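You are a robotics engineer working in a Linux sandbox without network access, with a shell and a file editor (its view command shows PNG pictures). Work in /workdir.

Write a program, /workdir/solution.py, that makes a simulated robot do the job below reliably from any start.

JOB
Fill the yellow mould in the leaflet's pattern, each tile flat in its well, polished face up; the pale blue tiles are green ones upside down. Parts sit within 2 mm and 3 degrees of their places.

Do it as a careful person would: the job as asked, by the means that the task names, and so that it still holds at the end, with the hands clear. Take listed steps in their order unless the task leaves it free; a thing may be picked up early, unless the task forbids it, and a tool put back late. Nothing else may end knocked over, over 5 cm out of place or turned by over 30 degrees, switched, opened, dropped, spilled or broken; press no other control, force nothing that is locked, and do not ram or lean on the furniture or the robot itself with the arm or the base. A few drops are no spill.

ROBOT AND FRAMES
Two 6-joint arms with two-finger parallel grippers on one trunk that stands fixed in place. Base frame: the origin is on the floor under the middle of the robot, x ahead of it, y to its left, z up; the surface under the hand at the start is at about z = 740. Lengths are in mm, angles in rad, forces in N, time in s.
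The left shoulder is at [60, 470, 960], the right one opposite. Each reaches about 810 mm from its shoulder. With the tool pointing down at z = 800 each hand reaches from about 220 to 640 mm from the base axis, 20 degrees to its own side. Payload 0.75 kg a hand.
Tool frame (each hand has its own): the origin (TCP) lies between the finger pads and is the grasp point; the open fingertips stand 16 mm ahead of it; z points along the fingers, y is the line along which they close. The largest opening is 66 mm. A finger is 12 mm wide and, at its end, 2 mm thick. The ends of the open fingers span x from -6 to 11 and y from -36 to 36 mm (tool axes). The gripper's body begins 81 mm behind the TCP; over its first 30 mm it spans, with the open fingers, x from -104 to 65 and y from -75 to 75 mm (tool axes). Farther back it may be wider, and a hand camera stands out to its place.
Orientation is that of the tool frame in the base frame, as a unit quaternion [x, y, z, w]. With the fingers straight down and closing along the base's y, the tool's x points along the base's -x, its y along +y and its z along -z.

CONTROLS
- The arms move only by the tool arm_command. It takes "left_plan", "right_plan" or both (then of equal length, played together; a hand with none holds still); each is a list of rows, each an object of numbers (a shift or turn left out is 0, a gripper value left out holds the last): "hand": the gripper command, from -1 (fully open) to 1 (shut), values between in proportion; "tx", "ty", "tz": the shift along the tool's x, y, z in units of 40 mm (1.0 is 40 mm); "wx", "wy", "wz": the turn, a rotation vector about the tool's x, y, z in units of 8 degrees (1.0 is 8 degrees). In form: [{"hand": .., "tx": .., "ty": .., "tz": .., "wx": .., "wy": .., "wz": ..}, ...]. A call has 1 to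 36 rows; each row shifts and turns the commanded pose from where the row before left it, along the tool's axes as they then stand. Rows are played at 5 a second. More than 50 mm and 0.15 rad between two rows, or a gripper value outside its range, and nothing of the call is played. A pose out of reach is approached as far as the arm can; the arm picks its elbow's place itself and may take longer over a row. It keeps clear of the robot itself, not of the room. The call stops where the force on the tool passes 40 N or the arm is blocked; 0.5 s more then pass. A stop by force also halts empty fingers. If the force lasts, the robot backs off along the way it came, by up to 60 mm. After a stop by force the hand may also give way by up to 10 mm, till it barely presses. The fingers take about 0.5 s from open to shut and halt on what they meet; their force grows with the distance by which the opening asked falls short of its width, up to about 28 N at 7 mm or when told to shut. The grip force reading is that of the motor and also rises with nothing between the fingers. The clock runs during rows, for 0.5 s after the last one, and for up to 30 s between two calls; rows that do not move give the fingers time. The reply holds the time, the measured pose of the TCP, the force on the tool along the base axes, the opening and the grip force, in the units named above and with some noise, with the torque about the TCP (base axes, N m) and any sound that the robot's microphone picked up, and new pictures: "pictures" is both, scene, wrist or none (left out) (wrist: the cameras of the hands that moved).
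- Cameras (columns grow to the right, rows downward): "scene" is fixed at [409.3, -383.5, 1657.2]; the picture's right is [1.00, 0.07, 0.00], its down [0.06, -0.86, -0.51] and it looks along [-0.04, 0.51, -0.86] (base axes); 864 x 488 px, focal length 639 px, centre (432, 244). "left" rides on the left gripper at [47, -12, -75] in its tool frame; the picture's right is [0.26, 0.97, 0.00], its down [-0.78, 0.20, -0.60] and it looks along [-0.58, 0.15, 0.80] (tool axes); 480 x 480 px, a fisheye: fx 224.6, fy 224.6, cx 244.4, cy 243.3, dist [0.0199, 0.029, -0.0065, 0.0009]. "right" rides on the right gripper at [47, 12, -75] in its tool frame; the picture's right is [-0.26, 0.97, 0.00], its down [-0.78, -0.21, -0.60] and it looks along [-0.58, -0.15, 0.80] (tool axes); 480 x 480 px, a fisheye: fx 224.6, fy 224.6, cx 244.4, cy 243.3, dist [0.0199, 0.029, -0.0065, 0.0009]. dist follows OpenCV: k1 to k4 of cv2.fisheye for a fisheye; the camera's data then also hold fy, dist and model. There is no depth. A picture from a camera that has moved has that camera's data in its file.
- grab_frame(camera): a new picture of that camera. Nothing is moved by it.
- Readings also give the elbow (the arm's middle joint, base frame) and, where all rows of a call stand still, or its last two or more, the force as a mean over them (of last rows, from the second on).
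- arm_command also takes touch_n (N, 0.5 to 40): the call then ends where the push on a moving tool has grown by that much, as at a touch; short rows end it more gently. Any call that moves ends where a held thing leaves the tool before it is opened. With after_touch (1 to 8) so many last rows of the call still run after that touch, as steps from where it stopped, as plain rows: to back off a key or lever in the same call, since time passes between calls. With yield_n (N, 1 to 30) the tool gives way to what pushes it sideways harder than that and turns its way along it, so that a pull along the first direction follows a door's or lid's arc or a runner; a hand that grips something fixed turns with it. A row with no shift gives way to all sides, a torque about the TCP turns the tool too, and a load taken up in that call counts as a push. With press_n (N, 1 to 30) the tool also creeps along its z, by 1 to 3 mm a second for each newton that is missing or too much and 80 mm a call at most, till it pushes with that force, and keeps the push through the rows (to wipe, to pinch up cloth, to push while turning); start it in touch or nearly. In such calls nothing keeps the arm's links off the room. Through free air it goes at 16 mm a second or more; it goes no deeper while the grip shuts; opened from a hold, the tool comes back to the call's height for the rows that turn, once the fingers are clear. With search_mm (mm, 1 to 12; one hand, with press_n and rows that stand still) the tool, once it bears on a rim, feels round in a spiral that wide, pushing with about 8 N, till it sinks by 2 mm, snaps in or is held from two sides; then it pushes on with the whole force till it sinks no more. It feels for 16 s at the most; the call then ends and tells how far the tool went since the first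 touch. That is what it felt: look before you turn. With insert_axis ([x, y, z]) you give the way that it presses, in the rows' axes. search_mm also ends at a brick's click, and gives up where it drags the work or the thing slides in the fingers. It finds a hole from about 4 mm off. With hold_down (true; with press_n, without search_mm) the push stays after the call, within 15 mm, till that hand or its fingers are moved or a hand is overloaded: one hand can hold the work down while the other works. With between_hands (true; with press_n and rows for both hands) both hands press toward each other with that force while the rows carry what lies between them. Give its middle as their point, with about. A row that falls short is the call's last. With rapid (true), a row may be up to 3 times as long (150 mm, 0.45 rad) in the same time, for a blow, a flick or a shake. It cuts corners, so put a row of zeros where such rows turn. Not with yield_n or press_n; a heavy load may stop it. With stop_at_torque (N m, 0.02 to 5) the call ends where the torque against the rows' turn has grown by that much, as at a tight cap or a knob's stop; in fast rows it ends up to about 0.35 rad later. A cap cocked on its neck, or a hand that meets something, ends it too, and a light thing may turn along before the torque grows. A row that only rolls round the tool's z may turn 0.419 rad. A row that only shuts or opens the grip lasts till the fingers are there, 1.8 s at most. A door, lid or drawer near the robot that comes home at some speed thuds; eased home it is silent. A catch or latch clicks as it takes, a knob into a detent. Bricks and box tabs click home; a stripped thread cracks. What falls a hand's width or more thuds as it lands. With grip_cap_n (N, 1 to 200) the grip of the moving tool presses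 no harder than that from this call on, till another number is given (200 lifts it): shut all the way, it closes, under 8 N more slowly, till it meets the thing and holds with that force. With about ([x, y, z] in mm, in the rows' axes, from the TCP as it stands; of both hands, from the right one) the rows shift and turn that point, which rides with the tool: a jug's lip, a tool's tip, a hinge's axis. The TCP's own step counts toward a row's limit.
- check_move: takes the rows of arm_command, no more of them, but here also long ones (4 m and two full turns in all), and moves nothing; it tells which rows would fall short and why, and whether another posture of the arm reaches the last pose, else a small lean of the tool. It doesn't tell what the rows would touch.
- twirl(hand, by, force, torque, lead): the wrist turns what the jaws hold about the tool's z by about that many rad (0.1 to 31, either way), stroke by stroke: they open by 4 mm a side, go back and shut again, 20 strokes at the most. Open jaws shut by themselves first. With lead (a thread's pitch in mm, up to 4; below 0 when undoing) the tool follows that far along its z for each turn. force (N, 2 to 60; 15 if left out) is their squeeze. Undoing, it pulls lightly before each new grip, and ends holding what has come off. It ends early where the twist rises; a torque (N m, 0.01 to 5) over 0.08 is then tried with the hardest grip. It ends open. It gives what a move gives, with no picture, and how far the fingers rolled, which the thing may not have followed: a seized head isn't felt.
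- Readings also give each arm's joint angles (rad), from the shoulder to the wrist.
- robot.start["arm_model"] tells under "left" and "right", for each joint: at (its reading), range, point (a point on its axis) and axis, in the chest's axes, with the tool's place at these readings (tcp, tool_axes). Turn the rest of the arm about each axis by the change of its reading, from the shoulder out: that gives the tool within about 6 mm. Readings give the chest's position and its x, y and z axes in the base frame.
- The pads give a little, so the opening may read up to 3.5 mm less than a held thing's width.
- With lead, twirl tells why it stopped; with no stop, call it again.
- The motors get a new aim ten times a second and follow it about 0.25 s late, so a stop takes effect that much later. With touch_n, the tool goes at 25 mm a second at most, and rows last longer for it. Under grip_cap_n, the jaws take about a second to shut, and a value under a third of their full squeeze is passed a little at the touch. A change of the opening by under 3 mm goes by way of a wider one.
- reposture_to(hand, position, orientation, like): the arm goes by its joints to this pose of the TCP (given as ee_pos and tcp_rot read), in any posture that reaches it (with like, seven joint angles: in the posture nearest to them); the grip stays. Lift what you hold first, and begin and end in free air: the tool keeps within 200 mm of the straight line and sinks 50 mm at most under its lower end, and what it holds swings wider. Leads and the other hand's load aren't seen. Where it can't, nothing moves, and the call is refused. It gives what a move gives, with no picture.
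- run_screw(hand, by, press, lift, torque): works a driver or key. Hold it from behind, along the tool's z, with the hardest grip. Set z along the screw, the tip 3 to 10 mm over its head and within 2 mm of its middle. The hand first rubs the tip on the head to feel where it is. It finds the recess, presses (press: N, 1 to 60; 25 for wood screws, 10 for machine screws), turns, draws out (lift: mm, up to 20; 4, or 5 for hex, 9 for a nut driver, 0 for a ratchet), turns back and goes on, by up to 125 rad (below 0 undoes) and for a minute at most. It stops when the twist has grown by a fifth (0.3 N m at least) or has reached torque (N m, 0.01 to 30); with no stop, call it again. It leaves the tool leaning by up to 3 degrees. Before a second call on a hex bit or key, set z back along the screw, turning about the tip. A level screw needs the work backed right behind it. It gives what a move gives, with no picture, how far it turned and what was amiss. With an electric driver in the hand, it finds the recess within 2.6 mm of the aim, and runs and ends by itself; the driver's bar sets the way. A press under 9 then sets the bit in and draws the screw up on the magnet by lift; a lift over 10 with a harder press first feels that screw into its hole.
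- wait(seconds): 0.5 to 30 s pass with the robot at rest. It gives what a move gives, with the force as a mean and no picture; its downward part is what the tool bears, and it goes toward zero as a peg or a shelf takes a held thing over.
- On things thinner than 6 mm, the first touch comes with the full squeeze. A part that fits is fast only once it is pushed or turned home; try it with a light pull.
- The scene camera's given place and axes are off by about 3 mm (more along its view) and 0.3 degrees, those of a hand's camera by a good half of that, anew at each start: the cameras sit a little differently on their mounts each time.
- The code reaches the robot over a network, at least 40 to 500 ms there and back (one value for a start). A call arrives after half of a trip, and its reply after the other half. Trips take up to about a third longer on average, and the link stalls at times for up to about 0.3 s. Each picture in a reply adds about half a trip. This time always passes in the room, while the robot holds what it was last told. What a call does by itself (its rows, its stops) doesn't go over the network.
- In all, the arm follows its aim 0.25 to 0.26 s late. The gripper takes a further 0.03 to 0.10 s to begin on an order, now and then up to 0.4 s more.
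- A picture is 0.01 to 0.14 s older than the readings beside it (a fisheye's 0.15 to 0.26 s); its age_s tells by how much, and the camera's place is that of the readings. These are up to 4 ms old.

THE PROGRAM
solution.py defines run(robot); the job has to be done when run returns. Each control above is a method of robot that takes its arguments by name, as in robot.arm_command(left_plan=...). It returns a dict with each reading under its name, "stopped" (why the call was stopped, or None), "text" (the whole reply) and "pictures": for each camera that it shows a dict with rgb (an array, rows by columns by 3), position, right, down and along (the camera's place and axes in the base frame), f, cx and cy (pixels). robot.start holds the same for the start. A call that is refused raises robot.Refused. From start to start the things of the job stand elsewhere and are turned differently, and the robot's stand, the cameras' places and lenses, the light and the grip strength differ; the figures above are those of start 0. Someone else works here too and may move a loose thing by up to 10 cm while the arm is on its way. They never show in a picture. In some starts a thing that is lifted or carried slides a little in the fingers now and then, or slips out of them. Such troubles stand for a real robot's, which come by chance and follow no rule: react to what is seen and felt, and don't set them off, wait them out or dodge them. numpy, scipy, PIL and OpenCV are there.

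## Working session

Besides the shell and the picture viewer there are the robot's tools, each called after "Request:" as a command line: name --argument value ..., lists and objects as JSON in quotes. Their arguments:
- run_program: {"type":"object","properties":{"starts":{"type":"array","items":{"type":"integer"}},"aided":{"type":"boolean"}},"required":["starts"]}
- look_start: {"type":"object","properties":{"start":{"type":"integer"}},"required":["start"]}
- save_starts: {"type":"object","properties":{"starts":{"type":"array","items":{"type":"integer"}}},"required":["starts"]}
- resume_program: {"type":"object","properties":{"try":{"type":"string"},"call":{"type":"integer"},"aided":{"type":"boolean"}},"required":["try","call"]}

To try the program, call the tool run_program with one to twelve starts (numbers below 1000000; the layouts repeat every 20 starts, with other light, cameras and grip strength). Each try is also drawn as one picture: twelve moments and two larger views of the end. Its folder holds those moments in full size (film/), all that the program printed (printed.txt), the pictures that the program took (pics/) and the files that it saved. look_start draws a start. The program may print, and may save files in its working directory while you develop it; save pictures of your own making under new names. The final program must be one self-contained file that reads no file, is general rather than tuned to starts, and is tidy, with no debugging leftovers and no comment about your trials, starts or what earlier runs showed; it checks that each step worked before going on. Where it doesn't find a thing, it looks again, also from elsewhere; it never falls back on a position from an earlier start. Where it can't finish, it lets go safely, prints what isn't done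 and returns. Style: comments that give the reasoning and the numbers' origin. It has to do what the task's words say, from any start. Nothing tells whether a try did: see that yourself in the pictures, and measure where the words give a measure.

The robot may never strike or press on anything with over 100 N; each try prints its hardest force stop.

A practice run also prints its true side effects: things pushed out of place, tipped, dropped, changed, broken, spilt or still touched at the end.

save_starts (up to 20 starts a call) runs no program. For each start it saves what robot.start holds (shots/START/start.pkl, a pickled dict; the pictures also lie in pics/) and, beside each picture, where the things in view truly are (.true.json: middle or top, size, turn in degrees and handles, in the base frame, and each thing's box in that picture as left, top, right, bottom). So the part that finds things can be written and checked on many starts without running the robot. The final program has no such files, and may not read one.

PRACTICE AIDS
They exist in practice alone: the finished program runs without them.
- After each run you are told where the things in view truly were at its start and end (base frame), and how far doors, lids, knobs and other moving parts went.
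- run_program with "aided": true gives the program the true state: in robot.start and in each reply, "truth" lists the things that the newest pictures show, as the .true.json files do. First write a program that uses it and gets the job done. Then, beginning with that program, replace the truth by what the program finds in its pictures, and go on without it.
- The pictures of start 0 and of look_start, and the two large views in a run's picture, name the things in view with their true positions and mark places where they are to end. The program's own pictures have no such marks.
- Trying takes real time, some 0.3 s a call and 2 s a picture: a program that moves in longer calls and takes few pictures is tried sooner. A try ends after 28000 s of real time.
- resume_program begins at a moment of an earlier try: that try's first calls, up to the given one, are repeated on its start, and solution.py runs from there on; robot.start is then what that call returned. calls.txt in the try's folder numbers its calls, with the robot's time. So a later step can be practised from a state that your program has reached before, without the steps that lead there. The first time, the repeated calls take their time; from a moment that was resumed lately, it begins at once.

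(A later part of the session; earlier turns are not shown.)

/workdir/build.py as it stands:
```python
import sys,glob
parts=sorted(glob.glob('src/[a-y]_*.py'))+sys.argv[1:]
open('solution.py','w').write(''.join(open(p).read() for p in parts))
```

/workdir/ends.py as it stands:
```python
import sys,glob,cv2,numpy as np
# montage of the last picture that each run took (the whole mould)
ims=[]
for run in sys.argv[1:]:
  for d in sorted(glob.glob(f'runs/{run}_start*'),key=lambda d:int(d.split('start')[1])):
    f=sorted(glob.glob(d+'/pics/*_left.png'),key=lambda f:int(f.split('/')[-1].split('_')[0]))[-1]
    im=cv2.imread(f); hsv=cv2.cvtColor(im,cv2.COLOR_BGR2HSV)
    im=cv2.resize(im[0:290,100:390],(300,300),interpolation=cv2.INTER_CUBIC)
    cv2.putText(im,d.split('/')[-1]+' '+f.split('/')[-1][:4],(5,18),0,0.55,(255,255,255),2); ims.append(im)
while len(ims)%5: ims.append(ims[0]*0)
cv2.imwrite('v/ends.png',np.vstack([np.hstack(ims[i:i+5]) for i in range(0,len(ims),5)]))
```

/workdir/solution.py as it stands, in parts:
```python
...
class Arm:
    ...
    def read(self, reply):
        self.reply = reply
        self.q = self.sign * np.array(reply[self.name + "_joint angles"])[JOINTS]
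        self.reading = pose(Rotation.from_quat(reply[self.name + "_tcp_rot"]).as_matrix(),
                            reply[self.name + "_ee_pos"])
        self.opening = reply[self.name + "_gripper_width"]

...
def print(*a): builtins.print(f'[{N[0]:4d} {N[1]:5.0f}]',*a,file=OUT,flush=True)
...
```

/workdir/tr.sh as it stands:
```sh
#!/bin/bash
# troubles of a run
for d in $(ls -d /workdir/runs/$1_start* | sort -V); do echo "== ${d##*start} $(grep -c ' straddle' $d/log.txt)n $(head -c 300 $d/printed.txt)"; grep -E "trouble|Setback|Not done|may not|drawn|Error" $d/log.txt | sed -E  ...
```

Request:
run_program --starts '[127,128,129,130,131,132,133,134,135,136,137,138]'

```text
start 127: the program ran to its end; ended at 1308 s after 656 calls; force stops 0; side effects: none; picture: runs/028_start127/film.png
truly, at the start (base frame, mm): sample mould middle [418.0, 126.0, 744.0], turned 178.0 degrees; red mosaic tile middle [616.0, 327.0, 760.0], turned -87.0 degrees; green mosaic tile middle [376.0, 314.0, 760.0], turned -85.0 degrees; green mosaic tile middle [507.0, -128.0, 760.0], turned -102.0 degrees; cream mosaic tile middle [532.0, 410.0, 760.0], turned -90.0 degrees; green mosaic tile middle [372.0, 403.0, 760.0], turned -92.0 degrees; red mosaic tile middle [585.0, -145.0, 760.0], turned -97.0 degrees; cream mosaic tile middle [452.0, 405.0, 760.0], turned -86.0 degrees; green mosaic tile middle [536.0, 323.0, 760.0], turned -86.0 degrees; green mosaic tile middle [333.0, -185.0, 760.0], turned -100.0 degrees; cream mosaic tile middle [429.0, -113.0, 760.0], turned -99.0 degrees; red mosaic tile middle [456.0, 319.0, 760.0], turned -84.0 degrees; green mosaic tile middle [412.0, -199.0, 760.0], turned -103.0 degrees; cream mosaic tile middle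 [612.0, 414.0, 760.0], turned -88.0 degrees; green mosaic tile middle [350.0, -99.0, 760.0], turned -99.0 degrees; green mosaic tile middle [491.0, -214.0, 760.0], turned -100.0 degrees
truly, at the end (base frame, mm): sample mould middle [408.0, 138.0, 744.0], turned 178.0 degrees; red mosaic tile middle [382.0, 113.0, 747.0], turned -92.0 degrees; green mosaic tile middle [485.0, 160.0, 747.0], turned -92.0 degrees; green mosaic tile middle [435.0, 213.0, 747.0], turned 178.0 degrees; cream mosaic tile middle [333.0, 217.0, 747.0], turned -92.0 degrees; green mosaic tile middle [332.0, 166.0, 747.0], turned -2.0 degrees; red mosaic tile middle [329.0, 64.0, 747.0], turned 178.0 degrees; cream mosaic tile middle [432.0, 112.0, 747.0], turned -92.0 degrees; green mosaic tile middle [385.0, 215.0, 747.0], turned -92.0 degrees; green mosaic tile middle [380.0, 62.0, 747.0], turned 178.0 degrees; cream mosaic tile middle [482.0, 58.0, 747.0], turned -92.0 degrees; red mosaic tile middle [487.0, 211.0, 747.0], turned -92.0 degrees; green mosaic tile middle [431.0, 61.0, 747.0], turned -92.0 degrees; cream mosaic tile middle [383.0, 164.0, 747.0], turned -92.0 degrees; green mosaic tile middle [331.0, 115.0, 747.0], turned 178.0 degrees; green mosaic tile middle [483.0, 109.0, 747.0], turned -92.0 degrees

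start 128: the program ran to its end; ended at 1073 s after 515 calls; force stops 0; side effects: none; picture: runs/028_start128/film.png
truly, at the start (base frame, mm): sample mould middle [400.0, 114.0, 744.0], turned 164.0 degrees; red mosaic tile middle [500.0, 412.0, 760.0], turned -89.0 degrees; green mosaic tile middle [260.0, 409.0, 760.0], turned -88.0 degrees; green mosaic tile middle [470.0, -103.0, 760.0], turned -97.0 degrees; cream mosaic tile middle [420.0, 499.0, 760.0], turned -92.0 degrees; green mosaic tile middle [260.0, 498.0, 760.0], turned -95.0 degrees; red mosaic tile middle [549.0, -115.0, 760.0], turned -93.0 degrees; cream mosaic tile middle [340.0, 497.0, 760.0], turned -89.0 degrees; green mosaic tile middle [420.0, 411.0, 760.0], turned -88.0 degrees; green mosaic tile middle [301.0, -174.0, 760.0], turned -96.0 degrees; cream mosaic tile middle [391.0, -94.0, 760.0], turned -95.0 degrees; red mosaic tile middle [340.0, 410.0, 760.0], turned -86.0 degrees; green mosaic tile middle [381.0, -182.0, 760.0], turned -98.0 degrees; cream mosaic tile middle [500.0, 499.0, 760.0], turned -90.0 degrees; green mosaic tile middle [311.0, -87.0, 760.0], turned -94.0 degrees; green mosaic tile middle [460.0, -191.0, 760.0], turned -96.0 degrees
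truly, at the end (base frame, mm): sample mould middle [381.0, 134.0, 744.0], turned 164.0 degrees; red mosaic tile middle [476.0, 187.0, 747.0], turned -106.0 degrees; green mosaic tile middle [336.0, 68.0, 747.0], turned -106.0 degrees; green mosaic tile middle [301.0, 131.0, 747.0], turned -106.0 degrees; cream mosaic tile middle [364.0, 166.0, 747.0], turned -106.0 degrees; green mosaic tile middle [448.0, 89.0, 747.0], turned -106.0 degrees; red mosaic tile middle [287.0, 82.0, 747.0], turned -16.0 degrees; cream mosaic tile middle [399.0, 103.0, 747.0], turned -106.0 degrees; green mosaic tile middle [462.0, 138.0, 747.0], turned -106.0 degrees; green mosaic tile middle [315.0, 180.0, 747.0], turned -106.0 degrees; cream mosaic tile middle [434.0, 40.0, 747.0], turned 74.0 degrees; red mosaic tile middle [413.0, 152.0, 747.0], turned -106.0 degrees; green mosaic tile middle [385.0, 54.0, 747.0], turned 74.0 degrees; cream mosaic tile middle [329.0, 229.0, 747.0], turned -106.0 degrees; green mosaic tile middle [427.0, 201.0, 747.0], turned -106.0 degrees; green mosaic tile middle [378.0, 214.0, 747.0], turned 74.0 degrees

start 129: the program ran to its end; ended at 895 s after 522 calls; force stops 0; side effects: none; picture: runs/028_start129/film.png
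truly, at the start (base frame, mm): sample mould middle [400.0, 109.0, 744.0], turned -173.0 degrees; red mosaic tile middle [526.0, 316.0, 760.0], turned -102.0 degrees; green mosaic tile middle [291.0, 365.0, 760.0], turned -100.0 degrees; green mosaic tile middle [420.0, -95.0, 760.0], turned -85.0 degrees; cream mosaic tile middle [466.0, 418.0, 760.0], turned -105.0 degrees; green mosaic tile middle [310.0, 452.0, 760.0], turned -107.0 degrees; red mosaic tile middle [500.0, -90.0, 760.0], turned -80.0 degrees; cream mosaic tile middle [388.0, 434.0, 760.0], turned -101.0 degrees; green mosaic tile middle [447.0, 332.0, 760.0], turned -101.0 degrees; green mosaic tile middle [270.0, -201.0, 760.0], turned -83.0 degrees; cream mosaic tile middle [340.0, -104.0, 760.0], turned -82.0 degrees; red mosaic tile middle [369.0, 349.0, 760.0], turned -99.0 degrees; green mosaic tile middle [350.0, -191.0, 760.0], turned -86.0 degrees; cream mosaic tile middle [545.0, 401.0, 760.0], turned -103.0 degrees; green mosaic tile middle [261.0, -114.0, 760.0], turned -82.0 degrees; green mosaic tile middle [429.0, -183.0, 760.0], turned -83.0 degrees
truly, at the end (base frame, mm): sample mould middle [379.0, 121.0, 744.0], turned -171.0 degrees; red mosaic tile middle [400.0, 151.0, 747.0], turned -171.0 degrees; green mosaic tile middle [416.0, 50.0, 747.0], turned -171.0 degrees; green mosaic tile middle [342.0, 193.0, 747.0], turned 99.0 degrees; cream mosaic tile middle [466.0, 58.0, 747.0], turned -81.0 degrees; green mosaic tile middle [299.0, 134.0, 747.0], turned -171.0 degrees; red mosaic tile middle [315.0, 34.0, 747.0], turned 9.0 degrees; cream mosaic tile middle [350.0, 143.0, 747.0], turned -171.0 degrees; green mosaic tile middle [459.0, 108.0, 747.0], turned -171.0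 degrees; green mosaic tile middle [392.0, 201.0, 747.0], turned -171.0 degrees; cream mosaic tile middle [291.0, 185.0, 747.0], turned 99.0 degrees; red mosaic tile middle [442.0, 209.0, 747.0], turned -81.0 degrees; green mosaic tile middle [366.0, 42.0, 747.0], turned 9.0 degrees; cream mosaic tile middle [408.0, 100.0, 747.0], turned -171.0 degrees; green mosaic tile middle [451.0, 158.0, 747.0], turned 99.0 degrees; green mosaic tile middle [307.0, 85.0, 747.0], turned 9.0 degrees

start 130: the program ran to its end; ended at 1325 s after 742 calls; force stops 0; side effects: none; picture: runs/028_start130/film.png
truly, at the start (base frame, mm): sample mould middle [456.0, 95.0, 744.0], turned -52.0 degrees; red mosaic tile middle [664.0, 332.0, 760.0], turned -88.0 degrees; green mosaic tile middle [424.0, 324.0, 760.0], turned -87.0 degrees; green mosaic tile middle [566.0, -150.0, 760.0], turned -87.0 degrees; cream mosaic tile middle [582.0, 417.0, 760.0], turned -91.0 degrees; green mosaic tile middle [422.0, 412.0, 760.0], turned -93.0 degrees; red mosaic tile middle [646.0, -148.0, 760.0], turned -83.0 degrees; cream mosaic tile middle [502.0, 413.0, 760.0], turned -87.0 degrees; green mosaic tile middle [584.0, 329.0, 760.0], turned -87.0 degrees; green mosaic tile middle [411.0, -248.0, 760.0], turned -86.0 degrees; cream mosaic tile middle [486.0, -154.0, 760.0], turned -85.0 degrees; red mosaic tile middle [504.0, 327.0, 760.0], turned -85.0 degrees; green mosaic tile middle [491.0, -242.0, 760.0], turned -88.0 degrees; cream mosaic tile middle [662.0, 419.0, 760.0], turned -89.0 degrees; green mosaic tile middle [406.0, -161.0, 760.0], turned -84.0 degrees; green mosaic tile middle [571.0, -238.0, 760.0], turned -86.0 degrees
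truly, at the end (base frame, mm): sample mould middle [435.0, 111.0, 744.0], turned -54.0 degrees; red mosaic tile middle [441.0, 146.0, 747.0], turned -144.0 degrees; green mosaic tile middle [358.0, 86.0, 747.0], turned -144.0 degrees; green mosaic tile middle [460.0, 34.0, 747.0], turned 127.0 degrees; cream mosaic tile middle [400.0, 116.0, 747.0], turned -143.0 degrees; green mosaic tile middle [410.0, 187.0, 747.0], turned -143.0 degrees; red mosaic tile middle [451.0, 218.0, 747.0], turned -54.0 degrees; cream mosaic tile middle [328.0, 127.0, 747.0], turned -144.0 degrees; green mosaic tile middle [482.0, 176.0, 747.0], turned -144.0 degrees; green mosaic tile middle [513.0, 135.0, 747.0], turned 126.0 degrees; cream mosaic tile middle [471.0, 105.0, 747.0], turned -53.0 degrees; red mosaic tile middle [430.0, 75.0, 747.0], turned -143.0 degrees; green mosaic tile middle [369.0, 157.0, 747.0], turned -54.0 degrees; cream mosaic tile middle [542.0, 94.0, 747.0], turned -143.0 degrees; green mosaic tile middle [502.0, 64.0, 747.0], turned 127.0 degrees; green mosaic tile middle [389.0, 45.0, 747.0], turned -144.0 degrees

start 131: the program ran to its end; ended at 975 s after 537 calls; force stops 0; side effects: none; picture: runs/028_start131/film.png
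truly, at the start (base frame, mm): sample mould middle [334.0, 215.0, 744.0], turned -8.0 degrees; red mosaic tile middle [516.0, 411.0, 760.0], turned -92.0 degrees; green mosaic tile middle [276.0, 419.0, 760.0], turned -90.0 degrees; green mosaic tile middle [475.0, -1.0, 760.0], turned -96.0 degrees; cream mosaic tile middle [440.0, 501.0, 760.0], turned -95.0 degrees; green mosaic tile middle [280.0, 507.0, 760.0], turned -97.0 degrees; red mosaic tile middle [555.0, -10.0, 760.0], turned -91.0 degrees; cream mosaic tile middle [360.0, 503.0, 760.0], turned -91.0 degrees; green mosaic tile middle [436.0, 413.0, 760.0], turned -91.0 degrees; green mosaic tile middle [308.0, -75.0, 760.0], turned -94.0 degrees; cream mosaic tile middle [396.0, 7.0, 760.0], turned -93.0 degrees; red mosaic tile middle [356.0, 416.0, 760.0], turned -89.0 degrees; green mosaic tile middle [388.0, -81.0, 760.0], turned -97.0 degrees; cream mosaic tile middle [520.0, 498.0, 760.0], turned -93.0 degrees; green mosaic tile middle [316.0, 12.0, 760.0], turned -93.0 degrees; green mosaic tile middle [467.0, -88.0, 760.0], turned -94.0 degrees
truly, at the end (base frame, mm): sample mould middle [352.0, 230.0, 744.0], turned -8.0 degrees; red mosaic tile middle [438.0, 294.0, 747.0], turned -98.0 degrees; green mosaic tile middle [367.0, 150.0, 747.0], turned -98.0 degrees; green mosaic tile middle [388.0, 302.0, 747.0], turned -98.0 degrees; cream mosaic tile middle [417.0, 143.0, 747.0], turned -98.0 degrees; green mosaic tile middle [337.0, 309.0, 747.0], turned -98.0 degrees; red mosaic tile middle [266.0, 164.0, 747.0], turned -98.0 degrees; cream mosaic tile middle [287.0, 317.0, 747.0], turned -98.0 degrees; green mosaic tile middle [431.0, 244.0, 747.0], turned -98.0 degrees; green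 mosaic tile middle [424.0, 194.0, 747.0], turned -98.0 degrees; cream mosaic tile middle [330.0, 258.0, 747.0], turned -8.0 degrees; red mosaic tile middle [381.0, 251.0, 747.0], turned -98.0 degrees; green mosaic tile middle [273.0, 215.0, 747.0], turned -8.0 degrees; cream mosaic tile middle [374.0, 200.0, 747.0], turned -98.0 degrees; green mosaic tile middle [280.0, 265.0, 747.0], turned -98.0 degrees; green mosaic tile middle [316.0, 157.0, 747.0], turned 82.0 degrees

start 132: the program ran to its end; ended at 1152 s after 590 calls; force stops 0; side effects: none; picture: runs/028_start132/film.png
truly, at the start (base frame, mm): sample mould middle [427.0, 233.0, 744.0], turned 3.0 degrees; red mosaic tile middle [548.0, 419.0, 760.0], turned -98.0 degrees; green mosaic tile middle [310.0, 452.0, 760.0], turned -97.0 degrees; green mosaic tile middle [468.0, -35.0, 760.0], turned -88.0 degrees; cream mosaic tile middle [482.0, 517.0, 760.0], turned -101.0 degrees; green mosaic tile middle [324.0, 540.0, 760.0], turned -104.0 degrees; red mosaic tile middle [548.0, -34.0, 760.0], turned -84.0 degrees; cream mosaic tile middle [403.0, 527.0, 760.0], turned -97.0 degrees; green mosaic tile middle [468.0, 430.0, 760.0], turned -97.0 degrees; green mosaic tile middle [311.0, -130.0, 760.0], turned -87.0 degrees; cream mosaic tile middle [388.0, -37.0, 760.0], turned -86.0 degrees; red mosaic tile middle [389.0, 441.0, 760.0], turned -95.0 degrees; green mosaic tile middle [391.0, -126.0, 760.0], turned -89.0 degrees; cream mosaic tile middle [561.0, 505.0, 760.0], turned -99.0 degrees; green mosaic tile middle [308.0, -43.0, 760.0], turned -85.0 degrees; green mosaic tile middle [471.0, -122.0, 760.0], turned -87.0 degrees
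truly, at the end (base frame, mm): sample mould middle [414.0, 242.0, 744.0], turned 4.0 degrees; red mosaic tile middle [390.0, 214.0, 747.0], turned -86.0 degrees; green mosaic tile middle [434.0, 319.0, 747.0], turned -86.0 degrees; green mosaic tile middle [394.0, 163.0, 747.0], turned 94.0 degrees; cream mosaic tile middle [441.0, 218.0, 747.0], turned -86.0 degrees; green mosaic tile middle [492.0, 221.0, 747.0], turned -86.0 degrees; red mosaic tile middle [486.0, 323.0, 747.0], turned 4.0 degrees; cream mosaic tile middle [496.0, 170.0, 747.0], turned -86.0 degrees; green mosaic tile middle [445.0, 167.0, 747.0], turned -86.0 degrees; green mosaic tile middle [336.0, 262.0, 747.0], turned -86.0 degrees; cream mosaic tile middle [333.0, 313.0, 747.0], turned -86.0 degrees; red mosaic tile middle [343.0, 160.0, 747.0], turned -176.0 degrees; green mosaic tile middle [340.0, 211.0, 747.0], turned 4.0 degrees; cream mosaic tile middle [387.0, 265.0, 747.0], turned -86.0 degrees; green mosaic tile middle [489.0, 272.0, 747.0], turned -86.0 degrees; green mosaic tile middle [384.0, 316.0, 747.0], turned 94.0 degrees

start 133: the program ran to its end; ended at 1032 s after 497 calls; force stops 0; side effects: none; picture: runs/028_start133/film.png
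truly, at the start (base frame, mm): sample mould middle [486.0, 206.0, 744.0], turned 25.0 degrees; red mosaic tile middle [636.0, 440.0, 760.0], turned -95.0 degrees; green mosaic tile middle [397.0, 463.0, 760.0], turned -94.0 degrees; green mosaic tile middle [501.0, -18.0, 760.0], turned -87.0 degrees; cream mosaic tile middle [566.0, 535.0, 760.0], turned -98.0 degrees; green mosaic tile middle [407.0, 551.0, 760.0], turned -101.0 degrees; red mosaic tile middle [581.0, -15.0, 760.0], turned -82.0 degrees; cream mosaic tile middle [486.0, 542.0, 760.0], turned -95.0 degrees; green mosaic tile middle [557.0, 448.0, 760.0], turned -94.0 degrees; green mosaic tile middle [348.0, -117.0, 760.0], turned -86.0 degrees; cream mosaic tile middle [422.0, -23.0, 760.0], turned -84.0 degrees; red mosaic tile middle [477.0, 456.0, 760.0], turned -93.0 degrees; green mosaic tile middle [427.0, -111.0, 760.0], turned -88.0 degrees; cream mosaic tile middle [645.0, 527.0, 760.0], turned -97.0 degrees; green mosaic tile middle [342.0, -30.0, 760.0], turned -84.0 degrees; green mosaic tile middle [507.0, -106.0, 760.0], turned -85.0 degrees
truly, at the end (base frame, mm): sample mould middle [463.0, 213.0, 744.0], turned 25.0 degrees; red mosaic tile middle [426.0, 112.0, 747.0], turned -155.0 degrees; green mosaic tile middle [522.0, 269.0, 747.0], turned -155.0 degrees; green mosaic tile middle [519.0, 155.0, 747.0], turned -65.0 degrees; cream mosaic tile middle [361.0, 250.0, 747.0], turned -155.0 degrees; green mosaic tile middle [543.0, 223.0, 747.0], turned -155.0 degrees; red mosaic tile middle [475.0, 247.0, 747.0], turned -65.0 degrees; cream mosaic tile middle [429.0, 226.0, 747.0], turned -155.0 degrees; green mosaic tile middle [454.0, 293.0, 747.0], turned -155.0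 degrees; green mosaic tile middle [405.0, 158.0, 747.0], turned -155.0 degrees; cream mosaic tile middle [565.0, 176.0, 747.0], turned -65.0 degrees; red mosaic tile middle [451.0, 179.0, 747.0], turned -155.0 degrees; green mosaic tile middle [383.0, 204.0, 747.0], turned 25.0 degrees; cream mosaic tile middle [497.0, 201.0, 747.0], turned -155.0 degrees; green mosaic tile middle [408.0, 272.0, 747.0], turned -155.0 degrees; green mosaic tile middle [473.0, 133.0, 747.0], turned -65.0 degrees

start 134: the program ran to its end; ended at 1057 s after 503 calls; force stops 0; side effects: none; picture: runs/028_start134/film.png
truly, at the start (base frame, mm): sample mould middle [400.0, 224.0, 744.0], turned 178.0 degrees; red mosaic tile middle [478.0, 425.0, 760.0], turned -88.0 degrees; green mosaic tile middle [238.0, 419.0, 760.0], turned -87.0 degrees; green mosaic tile middle [445.0, -32.0, 760.0], turned -100.0 degrees; cream mosaic tile middle [397.0, 511.0, 760.0], turned -91.0 degrees; green mosaic tile middle [237.0, 508.0, 760.0], turned -94.0 degrees; red mosaic tile middle [524.0, -47.0, 760.0], turned -95.0 degrees; cream mosaic tile middle [317.0, 508.0, 760.0], turned -88.0 degrees; green mosaic tile middle [398.0, 423.0, 760.0], turned -88.0 degrees; green mosaic tile middle [273.0, -95.0, 760.0], turned -98.0 degrees; cream mosaic tile middle [366.0, -19.0, 760.0], turned -97.0 degrees; red mosaic tile middle [318.0, 422.0, 760.0], turned -86.0 degrees; green mosaic tile middle [352.0, -106.0, 760.0], turned -101.0 degrees; cream mosaic tile middle [477.0, 512.0, 760.0], turned -90.0 degrees; green mosaic tile middle [287.0, -9.0, 760.0], turned -97.0 degrees; green mosaic tile middle [431.0, -119.0, 760.0], turned -98.0 degrees
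truly, at the end (base frame, mm): sample mould middle [376.0, 240.0, 744.0], turned 177.0 degrees; red mosaic tile middle [296.0, 168.0, 747.0], turned 177.0 degrees; green mosaic tile middle [454.0, 262.0, 747.0], turned -93.0 degrees; green mosaic tile middle [398.0, 163.0, 747.0], turned -93.0 degrees; cream mosaic tile middle [449.0, 160.0, 747.0], turned -93.0 degrees; green mosaic tile middle [355.0, 318.0, 747.0], turned -92.0 degrees; red mosaic tile middle [456.0, 312.0, 747.0], turned -93.0 degrees; cream mosaic tile middle [303.0, 321.0, 747.0], turned -93.0 degrees; green mosaic tile middle [347.0, 165.0, 747.0], turned 177.0 degrees; green mosaic tile middle [301.0, 270.0, 747.0], turned -93.0 degrees; cream mosaic tile middle [400.0, 213.0, 747.0], turned -3.0 degrees; red mosaic tile middle [403.0, 265.0, 747.0], turned -93.0 degrees; green mosaic tile middle [299.0, 219.0, 747.0], turned 87.0 degrees; cream mosaic tile middle [352.0, 267.0, 747.0], turned -93.0 degrees; green mosaic tile middle [405.0, 315.0, 747.0], turned -93.0 degrees; green mosaic tile middle [451.0, 211.0, 747.0], turned -93.0 degrees

start 135: the program ran to its end; ended at 931 s after 521 calls; force stops 0; side effects: none; picture: runs/028_start135/film.png
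truly, at the start (base frame, mm): sample mould middle [407.0, 19.0, 744.0], turned -86.0 degrees; red mosaic tile middle [513.0, 352.0, 760.0], turned -64.0 degrees; green mosaic tile middle [297.0, 248.0, 760.0], turned -63.0 degrees; green mosaic tile middle [429.0, -175.0, 760.0], turned -82.0 degrees; cream mosaic tile middle [404.0, 397.0, 760.0], turned -67.0 degrees; green mosaic tile middle [259.0, 329.0, 760.0], turned -70.0 degrees; red mosaic tile middle [508.0, -165.0, 760.0], turned -77.0 degrees; cream mosaic tile middle [332.0, 362.0, 760.0], turned -64.0 degrees; green mosaic tile middle [441.0, 317.0, 760.0], turned -63.0 degrees; green mosaic tile middle [284.0, -288.0, 760.0], turned -80.0 degrees; cream mosaic tile middle [349.0, -187.0, 760.0], turned -79.0 degrees; red mosaic tile middle [369.0, 283.0, 760.0], turned -62.0 degrees; green mosaic tile middle [363.0, -274.0, 760.0], turned -83.0 degrees; cream mosaic tile middle [476.0, 431.0, 760.0], turned -66.0 degrees; green mosaic tile middle [271.0, -202.0, 760.0], turned -79.0 degrees; green mosaic tile middle [442.0, -262.0, 760.0], turned -80.0 degrees
truly, at the end (base frame, mm): sample mould middle [391.0, 48.0, 744.0], turned -88.0 degrees; red mosaic tile middle [464.0, 126.0, 747.0], turned -178.0 degrees; green mosaic tile middle [413.0, 124.0, 747.0], turned -88.0 degrees; green mosaic tile middle [313.0, 70.0, 747.0], turned 92.0 degrees; cream mosaic tile middle [364.0, 72.0, 747.0], turned -178.0 degrees; green mosaic tile middle [368.0, -29.0, 747.0], turned 2.0 degrees; red mosaic tile middle [317.0, -32.0, 747.0], turned 3.0 degrees; cream mosaic tile middle [311.0, 121.0, 747.0], turned -88.0 degrees; green mosaic tile middle [362.0, 123.0, 747.0], turned -88.0 degrees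; green mosaic tile middle [468.0, 24.0, 747.0], turned 92.0 degrees; cream mosaic tile middle [470.0, -27.0, 747.0], turned -88.0 degrees; red mosaic tile middle [415.0, 73.0, 747.0], turned -88.0 degrees; green mosaic tile middle [315.0, 19.0, 747.0], turned 2.0 degrees; cream mosaic tile middle [417.0, 22.0, 747.0], turned -178.0 degrees; green mosaic tile middle [466.0, 75.0, 747.0], turned 92.0 degrees; green mosaic tile middle [419.0, -29.0, 747.0], turned 2.0 degrees

start 136: the program ran to its end; ended at 1061 s after 554 calls; force stops 0; side effects: none; picture: runs/028_start136/film.png
truly, at the start (base frame, mm): sample mould middle [422.0, 198.0, 744.0], turned -98.0 degrees; red mosaic tile middle [542.0, 393.0, 760.0], turned -88.0 degrees; green mosaic tile middle [302.0, 386.0, 760.0], turned -87.0 degrees; green mosaic tile middle [507.0, -71.0, 760.0], turned -104.0 degrees; cream mosaic tile middle [461.0, 479.0, 760.0], turned -91.0 degrees; green mosaic tile middle [301.0, 475.0, 760.0], turned -94.0 degrees; red mosaic tile middle [584.0, -92.0, 760.0], turned -99.0 degrees; cream mosaic tile middle [381.0, 475.0, 760.0], turned -88.0 degrees; green mosaic tile middle [462.0, 391.0, 760.0], turned -87.0 degrees; green mosaic tile middle [331.0, -122.0, 760.0], turned -102.0 degrees; cream mosaic tile middle [429.0, -53.0, 760.0], turned -101.0 degrees; red mosaic tile middle [382.0, 389.0, 760.0], turned -85.0 degrees; green mosaic tile middle [409.0, -139.0, 760.0], turned -105.0 degrees; cream mosaic tile middle [541.0, 480.0, 760.0], turned -89.0 degrees; green mosaic tile middle [351.0, -37.0, 760.0], turned -101.0 degrees; green mosaic tile middle [487.0, -157.0, 760.0], turned -102.0 degrees
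truly, at the end (base frame, mm): sample mould middle [401.0, 214.0, 744.0], turned -98.0 degrees; red mosaic tile middle [373.0, 192.0, 747.0], turned -98.0 degrees; green mosaic tile middle [481.0, 228.0, 747.0], turned -8.0 degrees; green mosaic tile middle [365.0, 141.0, 747.0], turned -98.0 degrees; cream mosaic tile middle [336.0, 300.0, 747.0], turned -98.0 degrees; green mosaic tile middle [416.0, 135.0, 747.0], turned -98.0 degrees; red mosaic tile middle [430.0, 236.0, 747.0], turned 82.0 degrees; cream mosaic tile middle [423.0, 185.0, 747.0], turned -98.0 degrees; green mosaic tile middle [438.0, 286.0, 747.0], turned -98.0 degrees; green mosaic tile middle [329.0, 250.0, 747.0], turned -98.0 degrees; cream mosaic tile middle [466.0, 127.0, 747.0], turned -98.0 degrees; red mosaic tile middle [488.0, 279.0, 747.0], turned -98.0 degrees; green mosaic tile middle [322.0, 199.0, 747.0], turned -98.0 degrees; cream mosaic tile middle [380.0, 243.0, 747.0], turned -98.0 degrees; green mosaic tile middle [473.0, 178.0, 747.0], turned -98.0 degrees; green mosaic tile middle [387.0, 293.0, 747.0], turned -98.0 degrees

start 137: the program ran to its end; ended at 972 s after 511 calls; force stops 0; side effects: none; picture: runs/028_start137/film.png
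truly, at the start (base frame, mm): sample mould middle [403.0, 102.0, 744.0], turned -87.0 degrees; red mosaic tile middle [543.0, 285.0, 760.0], turned -93.0 degrees; green mosaic tile middle [303.0, 299.0, 760.0], turned -92.0 degrees; green mosaic tile middle [472.0, -220.0, 760.0], turned -104.0 degrees; cream mosaic tile middle [469.0, 378.0, 760.0], turned -96.0 degrees; green mosaic tile middle [309.0, 388.0, 760.0], turned -99.0 degrees; red mosaic tile middle [549.0, -241.0, 760.0], turned -99.0 degrees; cream mosaic tile middle [389.0, 381.0, 760.0], turned -93.0 degrees; green mosaic tile middle [463.0, 290.0, 760.0], turned -92.0 degrees; green mosaic tile middle [296.0, -271.0, 760.0], turned -102.0 degrees; cream mosaic tile middle [394.0, -202.0, 760.0], turned -101.0 degrees; red mosaic tile middle [383.0, 295.0, 760.0], turned -90.0 degrees; green mosaic tile middle [374.0, -288.0, 760.0], turned -105.0 degrees; cream mosaic tile middle [549.0, 372.0, 760.0], turned -94.0 degrees; green mosaic tile middle [316.0, -185.0, 760.0], turned -101.0 degrees; green mosaic tile middle [452.0, -306.0, 760.0], turned -102.0 degrees
truly, at the end (base frame, mm): sample mould middle [385.0, 124.0, 744.0], turned -87.0 degrees; red mosaic tile middle [410.0, 151.0, 747.0], turned -87.0 degrees; green mosaic tile middle [356.0, 200.0, 747.0], turned -87.0 degrees; green mosaic tile middle [407.0, 202.0, 747.0], turned -177.0 degrees; cream mosaic tile middle [412.0, 100.0, 747.0], turned -177.0 degrees; green mosaic tile middle [463.0, 102.0, 747.0], turned -177.0 degrees; red mosaic tile middle [313.0, 44.0, 747.0], turned 3.0 degrees; cream mosaic tile middle [305.0, 197.0, 747.0], turned -177.0 degrees; green mosaic tile middle [415.0, 50.0, 747.0], turned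 -177.0 degrees; green mosaic tile middle [308.0, 146.0, 747.0], turned -177.0 degrees; cream mosaic tile middle [465.0, 52.0, 747.0], turned -87.0 degrees; red mosaic tile middle [459.0, 204.0, 747.0], turned -87.0 degrees; green mosaic tile middle [310.0, 95.0, 747.0], turned 2.0 degrees; cream mosaic tile middle [359.0, 149.0, 747.0], turned -177.0 degrees; green mosaic tile middle [461.0, 153.0, 747.0], turned -87.0 degrees; green mosaic tile middle [364.0, 47.0, 747.0], turned -177.0 degrees

start 138: the program ran to its end; ended at 1247 s after 623 calls; force stops 0; side effects: none; picture: runs/028_start138/film.png
truly, at the start (base frame, mm): sample mould middle [346.0, 148.0, 744.0], turned -104.0 degrees; red mosaic tile middle [477.0, 395.0, 760.0], turned -95.0 degrees; green mosaic tile middle [238.0, 416.0, 760.0], turned -94.0 degrees; green mosaic tile middle [392.0, -87.0, 760.0], turned -87.0 degrees; cream mosaic tile middle [406.0, 489.0, 760.0], turned -98.0 degrees; green mosaic tile middle [247.0, 504.0, 760.0], turned -100.0 degrees; red mosaic tile middle [472.0, -83.0, 760.0], turned -82.0 degrees; cream mosaic tile middle [326.0, 495.0, 760.0], turned -94.0 degrees; green mosaic tile middle [398.0, 402.0, 760.0], turned -94.0 degrees; green mosaic tile middle [239.0, -187.0, 760.0], turned -85.0 degrees; cream mosaic tile middle [313.0, -92.0, 760.0], turned -84.0 degrees; red mosaic tile middle [318.0, 409.0, 760.0], turned -92.0 degrees; green mosaic tile middle [319.0, -180.0, 760.0], turned -88.0 degrees; cream mosaic tile middle [486.0, 482.0, 760.0], turned -96.0 degrees; green mosaic tile middle [233.0, -100.0, 760.0], turned -83.0 degrees; green mosaic tile middle [399.0, -174.0, 760.0], turned -85.0 degrees
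truly, at the end (base frame, mm): sample mould middle [352.0, 144.0, 744.0], turned -104.0 degrees; red mosaic tile middle [383.0, 163.0, 747.0], turned -104.0 degrees; green mosaic tile middle [309.0, 76.0, 747.0], turned 166.0 degrees; green mosaic tile middle [396.0, 213.0, 747.0], turned -104.0 degrees; cream mosaic tile middle [371.0, 114.0, 747.0], turned -104.0 degrees; green mosaic tile middle [358.0, 64.0, 747.0], turned -104.0 degrees; red mosaic tile middle [321.0, 126.0, 747.0], turned -14.0 degrees; cream mosaic tile middle [334.0, 176.0, 747.0], turned -104.0 degrees; green mosaic tile middle [433.0, 151.0, 747.0], turned -104.0 degrees; green mosaic tile middle [284.0, 188.0, 747.0], turned 166.0 degrees; cream mosaic tile middle [408.0, 52.0, 747.0], turned -14.0 degrees; red mosaic tile middle [260.0, 89.0, 747.0], turned 166.0 degrees; green mosaic tile middle [272.0, 138.0, 747.0], turned -104.0 degrees; cream mosaic tile middle [296.0, 237.0, 747.0], turned -104.0 degrees; green mosaic tile middle [346.0, 224.0, 747.0], turned 166.0 degrees; green mosaic tile middle [420.0, 101.0, 747.0], turned -14.0 degrees
```

```bash
cd /workdir; cp -r src src_028; ./tr.sh 028; python3 ends.py 028; for d in runs/028_start*; do grep "match shaded  40" $d/log.txt | awk '{printf "%s ", $(NF>0?0:0) ~ /x/ ? "" : ""}'; grep -o "match shaded  40 [0-9.]*" $d/log.txt | awk '{printf "%s ", $4}'; echo; done
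```

```text
== 127 0n 
[ 59 143] (right hand): the held thing left the tool
[ 79 201] (right hand): the held thing left the tool
[ 451 896] (right hand): the held thing left the tool
[ 466 938] the tile isn't seen
[ 486 986] the tile in the fingers isn't seen
[ 491 996] (left hand): the held thing left the tool
[ 596 1202] (left hand): the held thing left the tool
== 128 0n 
[ 47 108] the mould isn't seen
== 129 4n 
== 130 2n 
[ 84 163] (left hand): the held thing left the tool
[ 433 752] (left hand): the held thing left the tool
[ 452 797] (left hand): the held thing left the tool
[ 475 846] (left hand): the held thing left the tool
[ 516 930] (left hand): the held thing left the tool
[ 608 1085] (right hand): the held thing left the tool
[ 630 1135] the tile has slid up between the fingers
== 131 1n 
[ 30 53] drawn [38.7 -2.4 0.0] [0.0 0.0 0.0]
== 132 2n 
[ 164 333] (left hand): the held thing left the tool
[ 283 577] (right hand): the held thing left the tool
[ 546 1074] (left hand): the held thing left the tool
== 133 0n 
== 134 0n 
== 135 2n 
[ 343 637] (left hand): the held thing left the tool
== 136 0n 
[ 35 89] (left hand): the held thing left the tool
[ 118 265] (left hand): the held thing left the tool
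== 137 0n 
== 138 4n 
[ 32 61] drawn [39.8 -9.9 0.0] [ 0.0 0.0 -1.8]
[ 199 427] the tile has slid up between the fingers
[ 329 684] (left hand): the held thing left the tool
[ 442 919] (left hand): the held thing left the tool
   0.80 0.80 0.76 
   0.71 0.72 0.76 
   0.82 0.91 0.83 
   0.75 0.76 0.73 
   0.81 0.84 0.84 
   0.79 0.84 0.85 
   0.73 0.62 0.64 
   0.81 0.83 0.66 
   0.77 0.79 0.85 
   0.88 0.76 0.82 
   0.64 0.77 0.81 
   0.73 0.63 0.73 
```

View /workdir/v/ends.png

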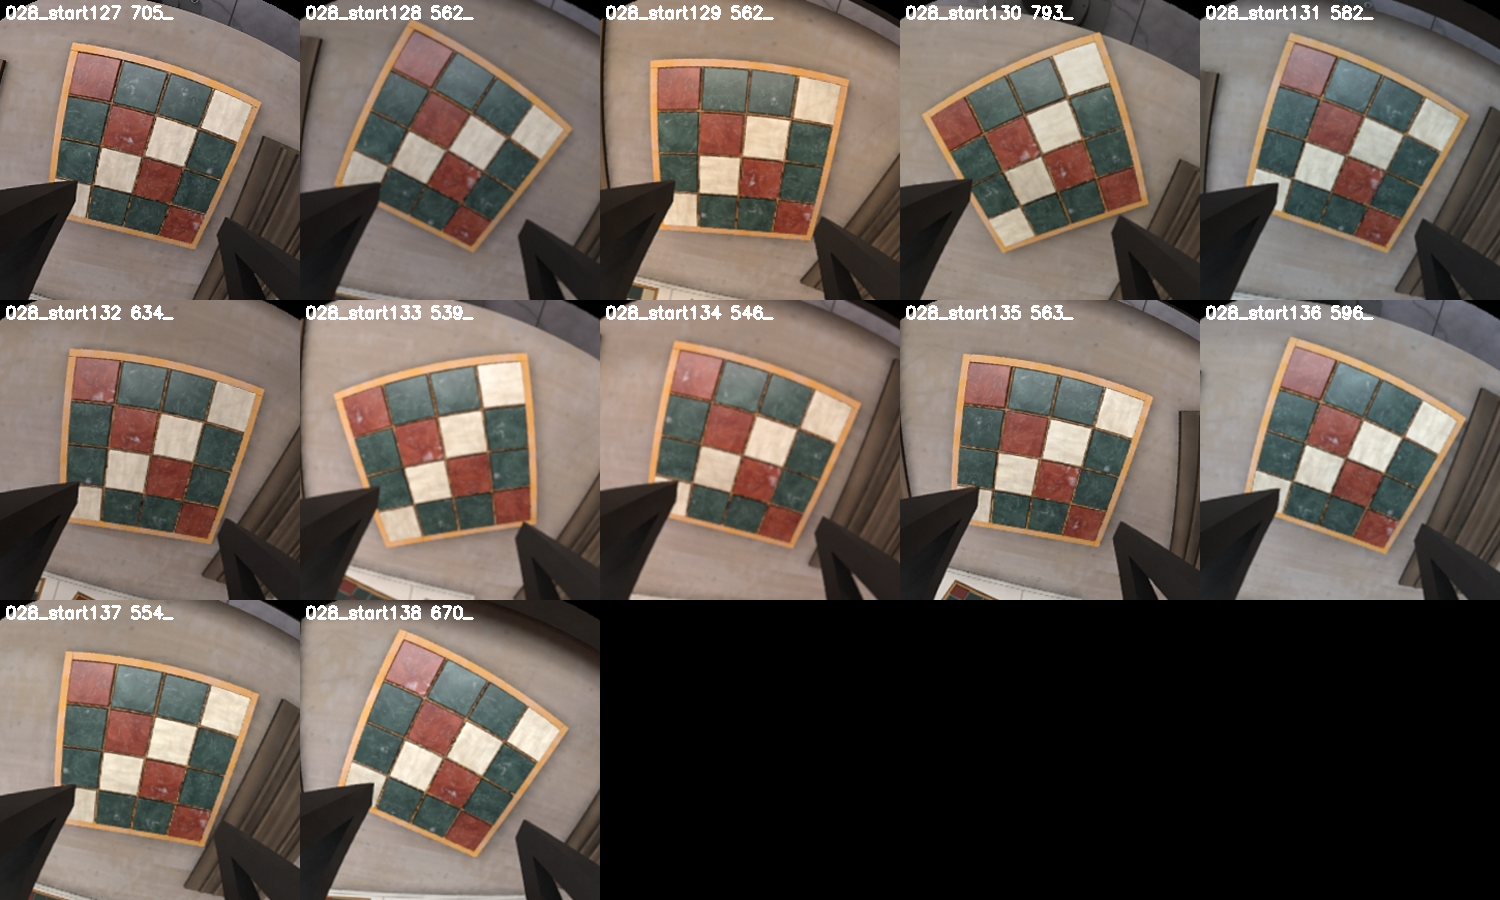

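```bash
cd /workdir && python3 build.py && rm -f log.txt log.pkl && wc -l solution.py && python3 -m py_compile solution.py && (python3 -m pyflakes solution.py 2>&1 | head) ; grep -n -i -E "open\(|pickle|truth|print\(|debug|todo|trial|\bstart [0-9]|earlier|imwrite" solution.py; awk 'length>100' solution.py; python3 - <<'E'
import ast,re
s=open('/workdir/solution.py').read(); t=ast.parse(s)
names=[n.name for n in ast.walk(t) if isinstance(n,(ast.FunctionDef,ast.ClassDef))]
names+=[x.id for n in t.body if isinstance(n,ast.Assign) for tg in n.targets for x in ast.walk(tg) if isinstance(x,ast.Name)]
print('unused:',[n for n in names if len(re.findall(r'\b'+n+r'\b',s))<2])
E
md5sum solution.py; cp solution.py final_029.py
```

```text
1778 solution.py
python3.13: No module named pyflakes
1745:                print(f"Setback: {trouble}")
1773:        print(f"Not done: {trouble}. Still to fill: {named(empty) if empty else 'none'}")
1775:        print(f"A tile may not lie flat in: {named(sorted(job.mould.doubtful))}")
1777:        print(f"The mould is left {job.astray():.0f} mm from its place.")
unused: ['run']
a4ecf30c6e7ab1638cd8d55c538243ad  solution.py
```

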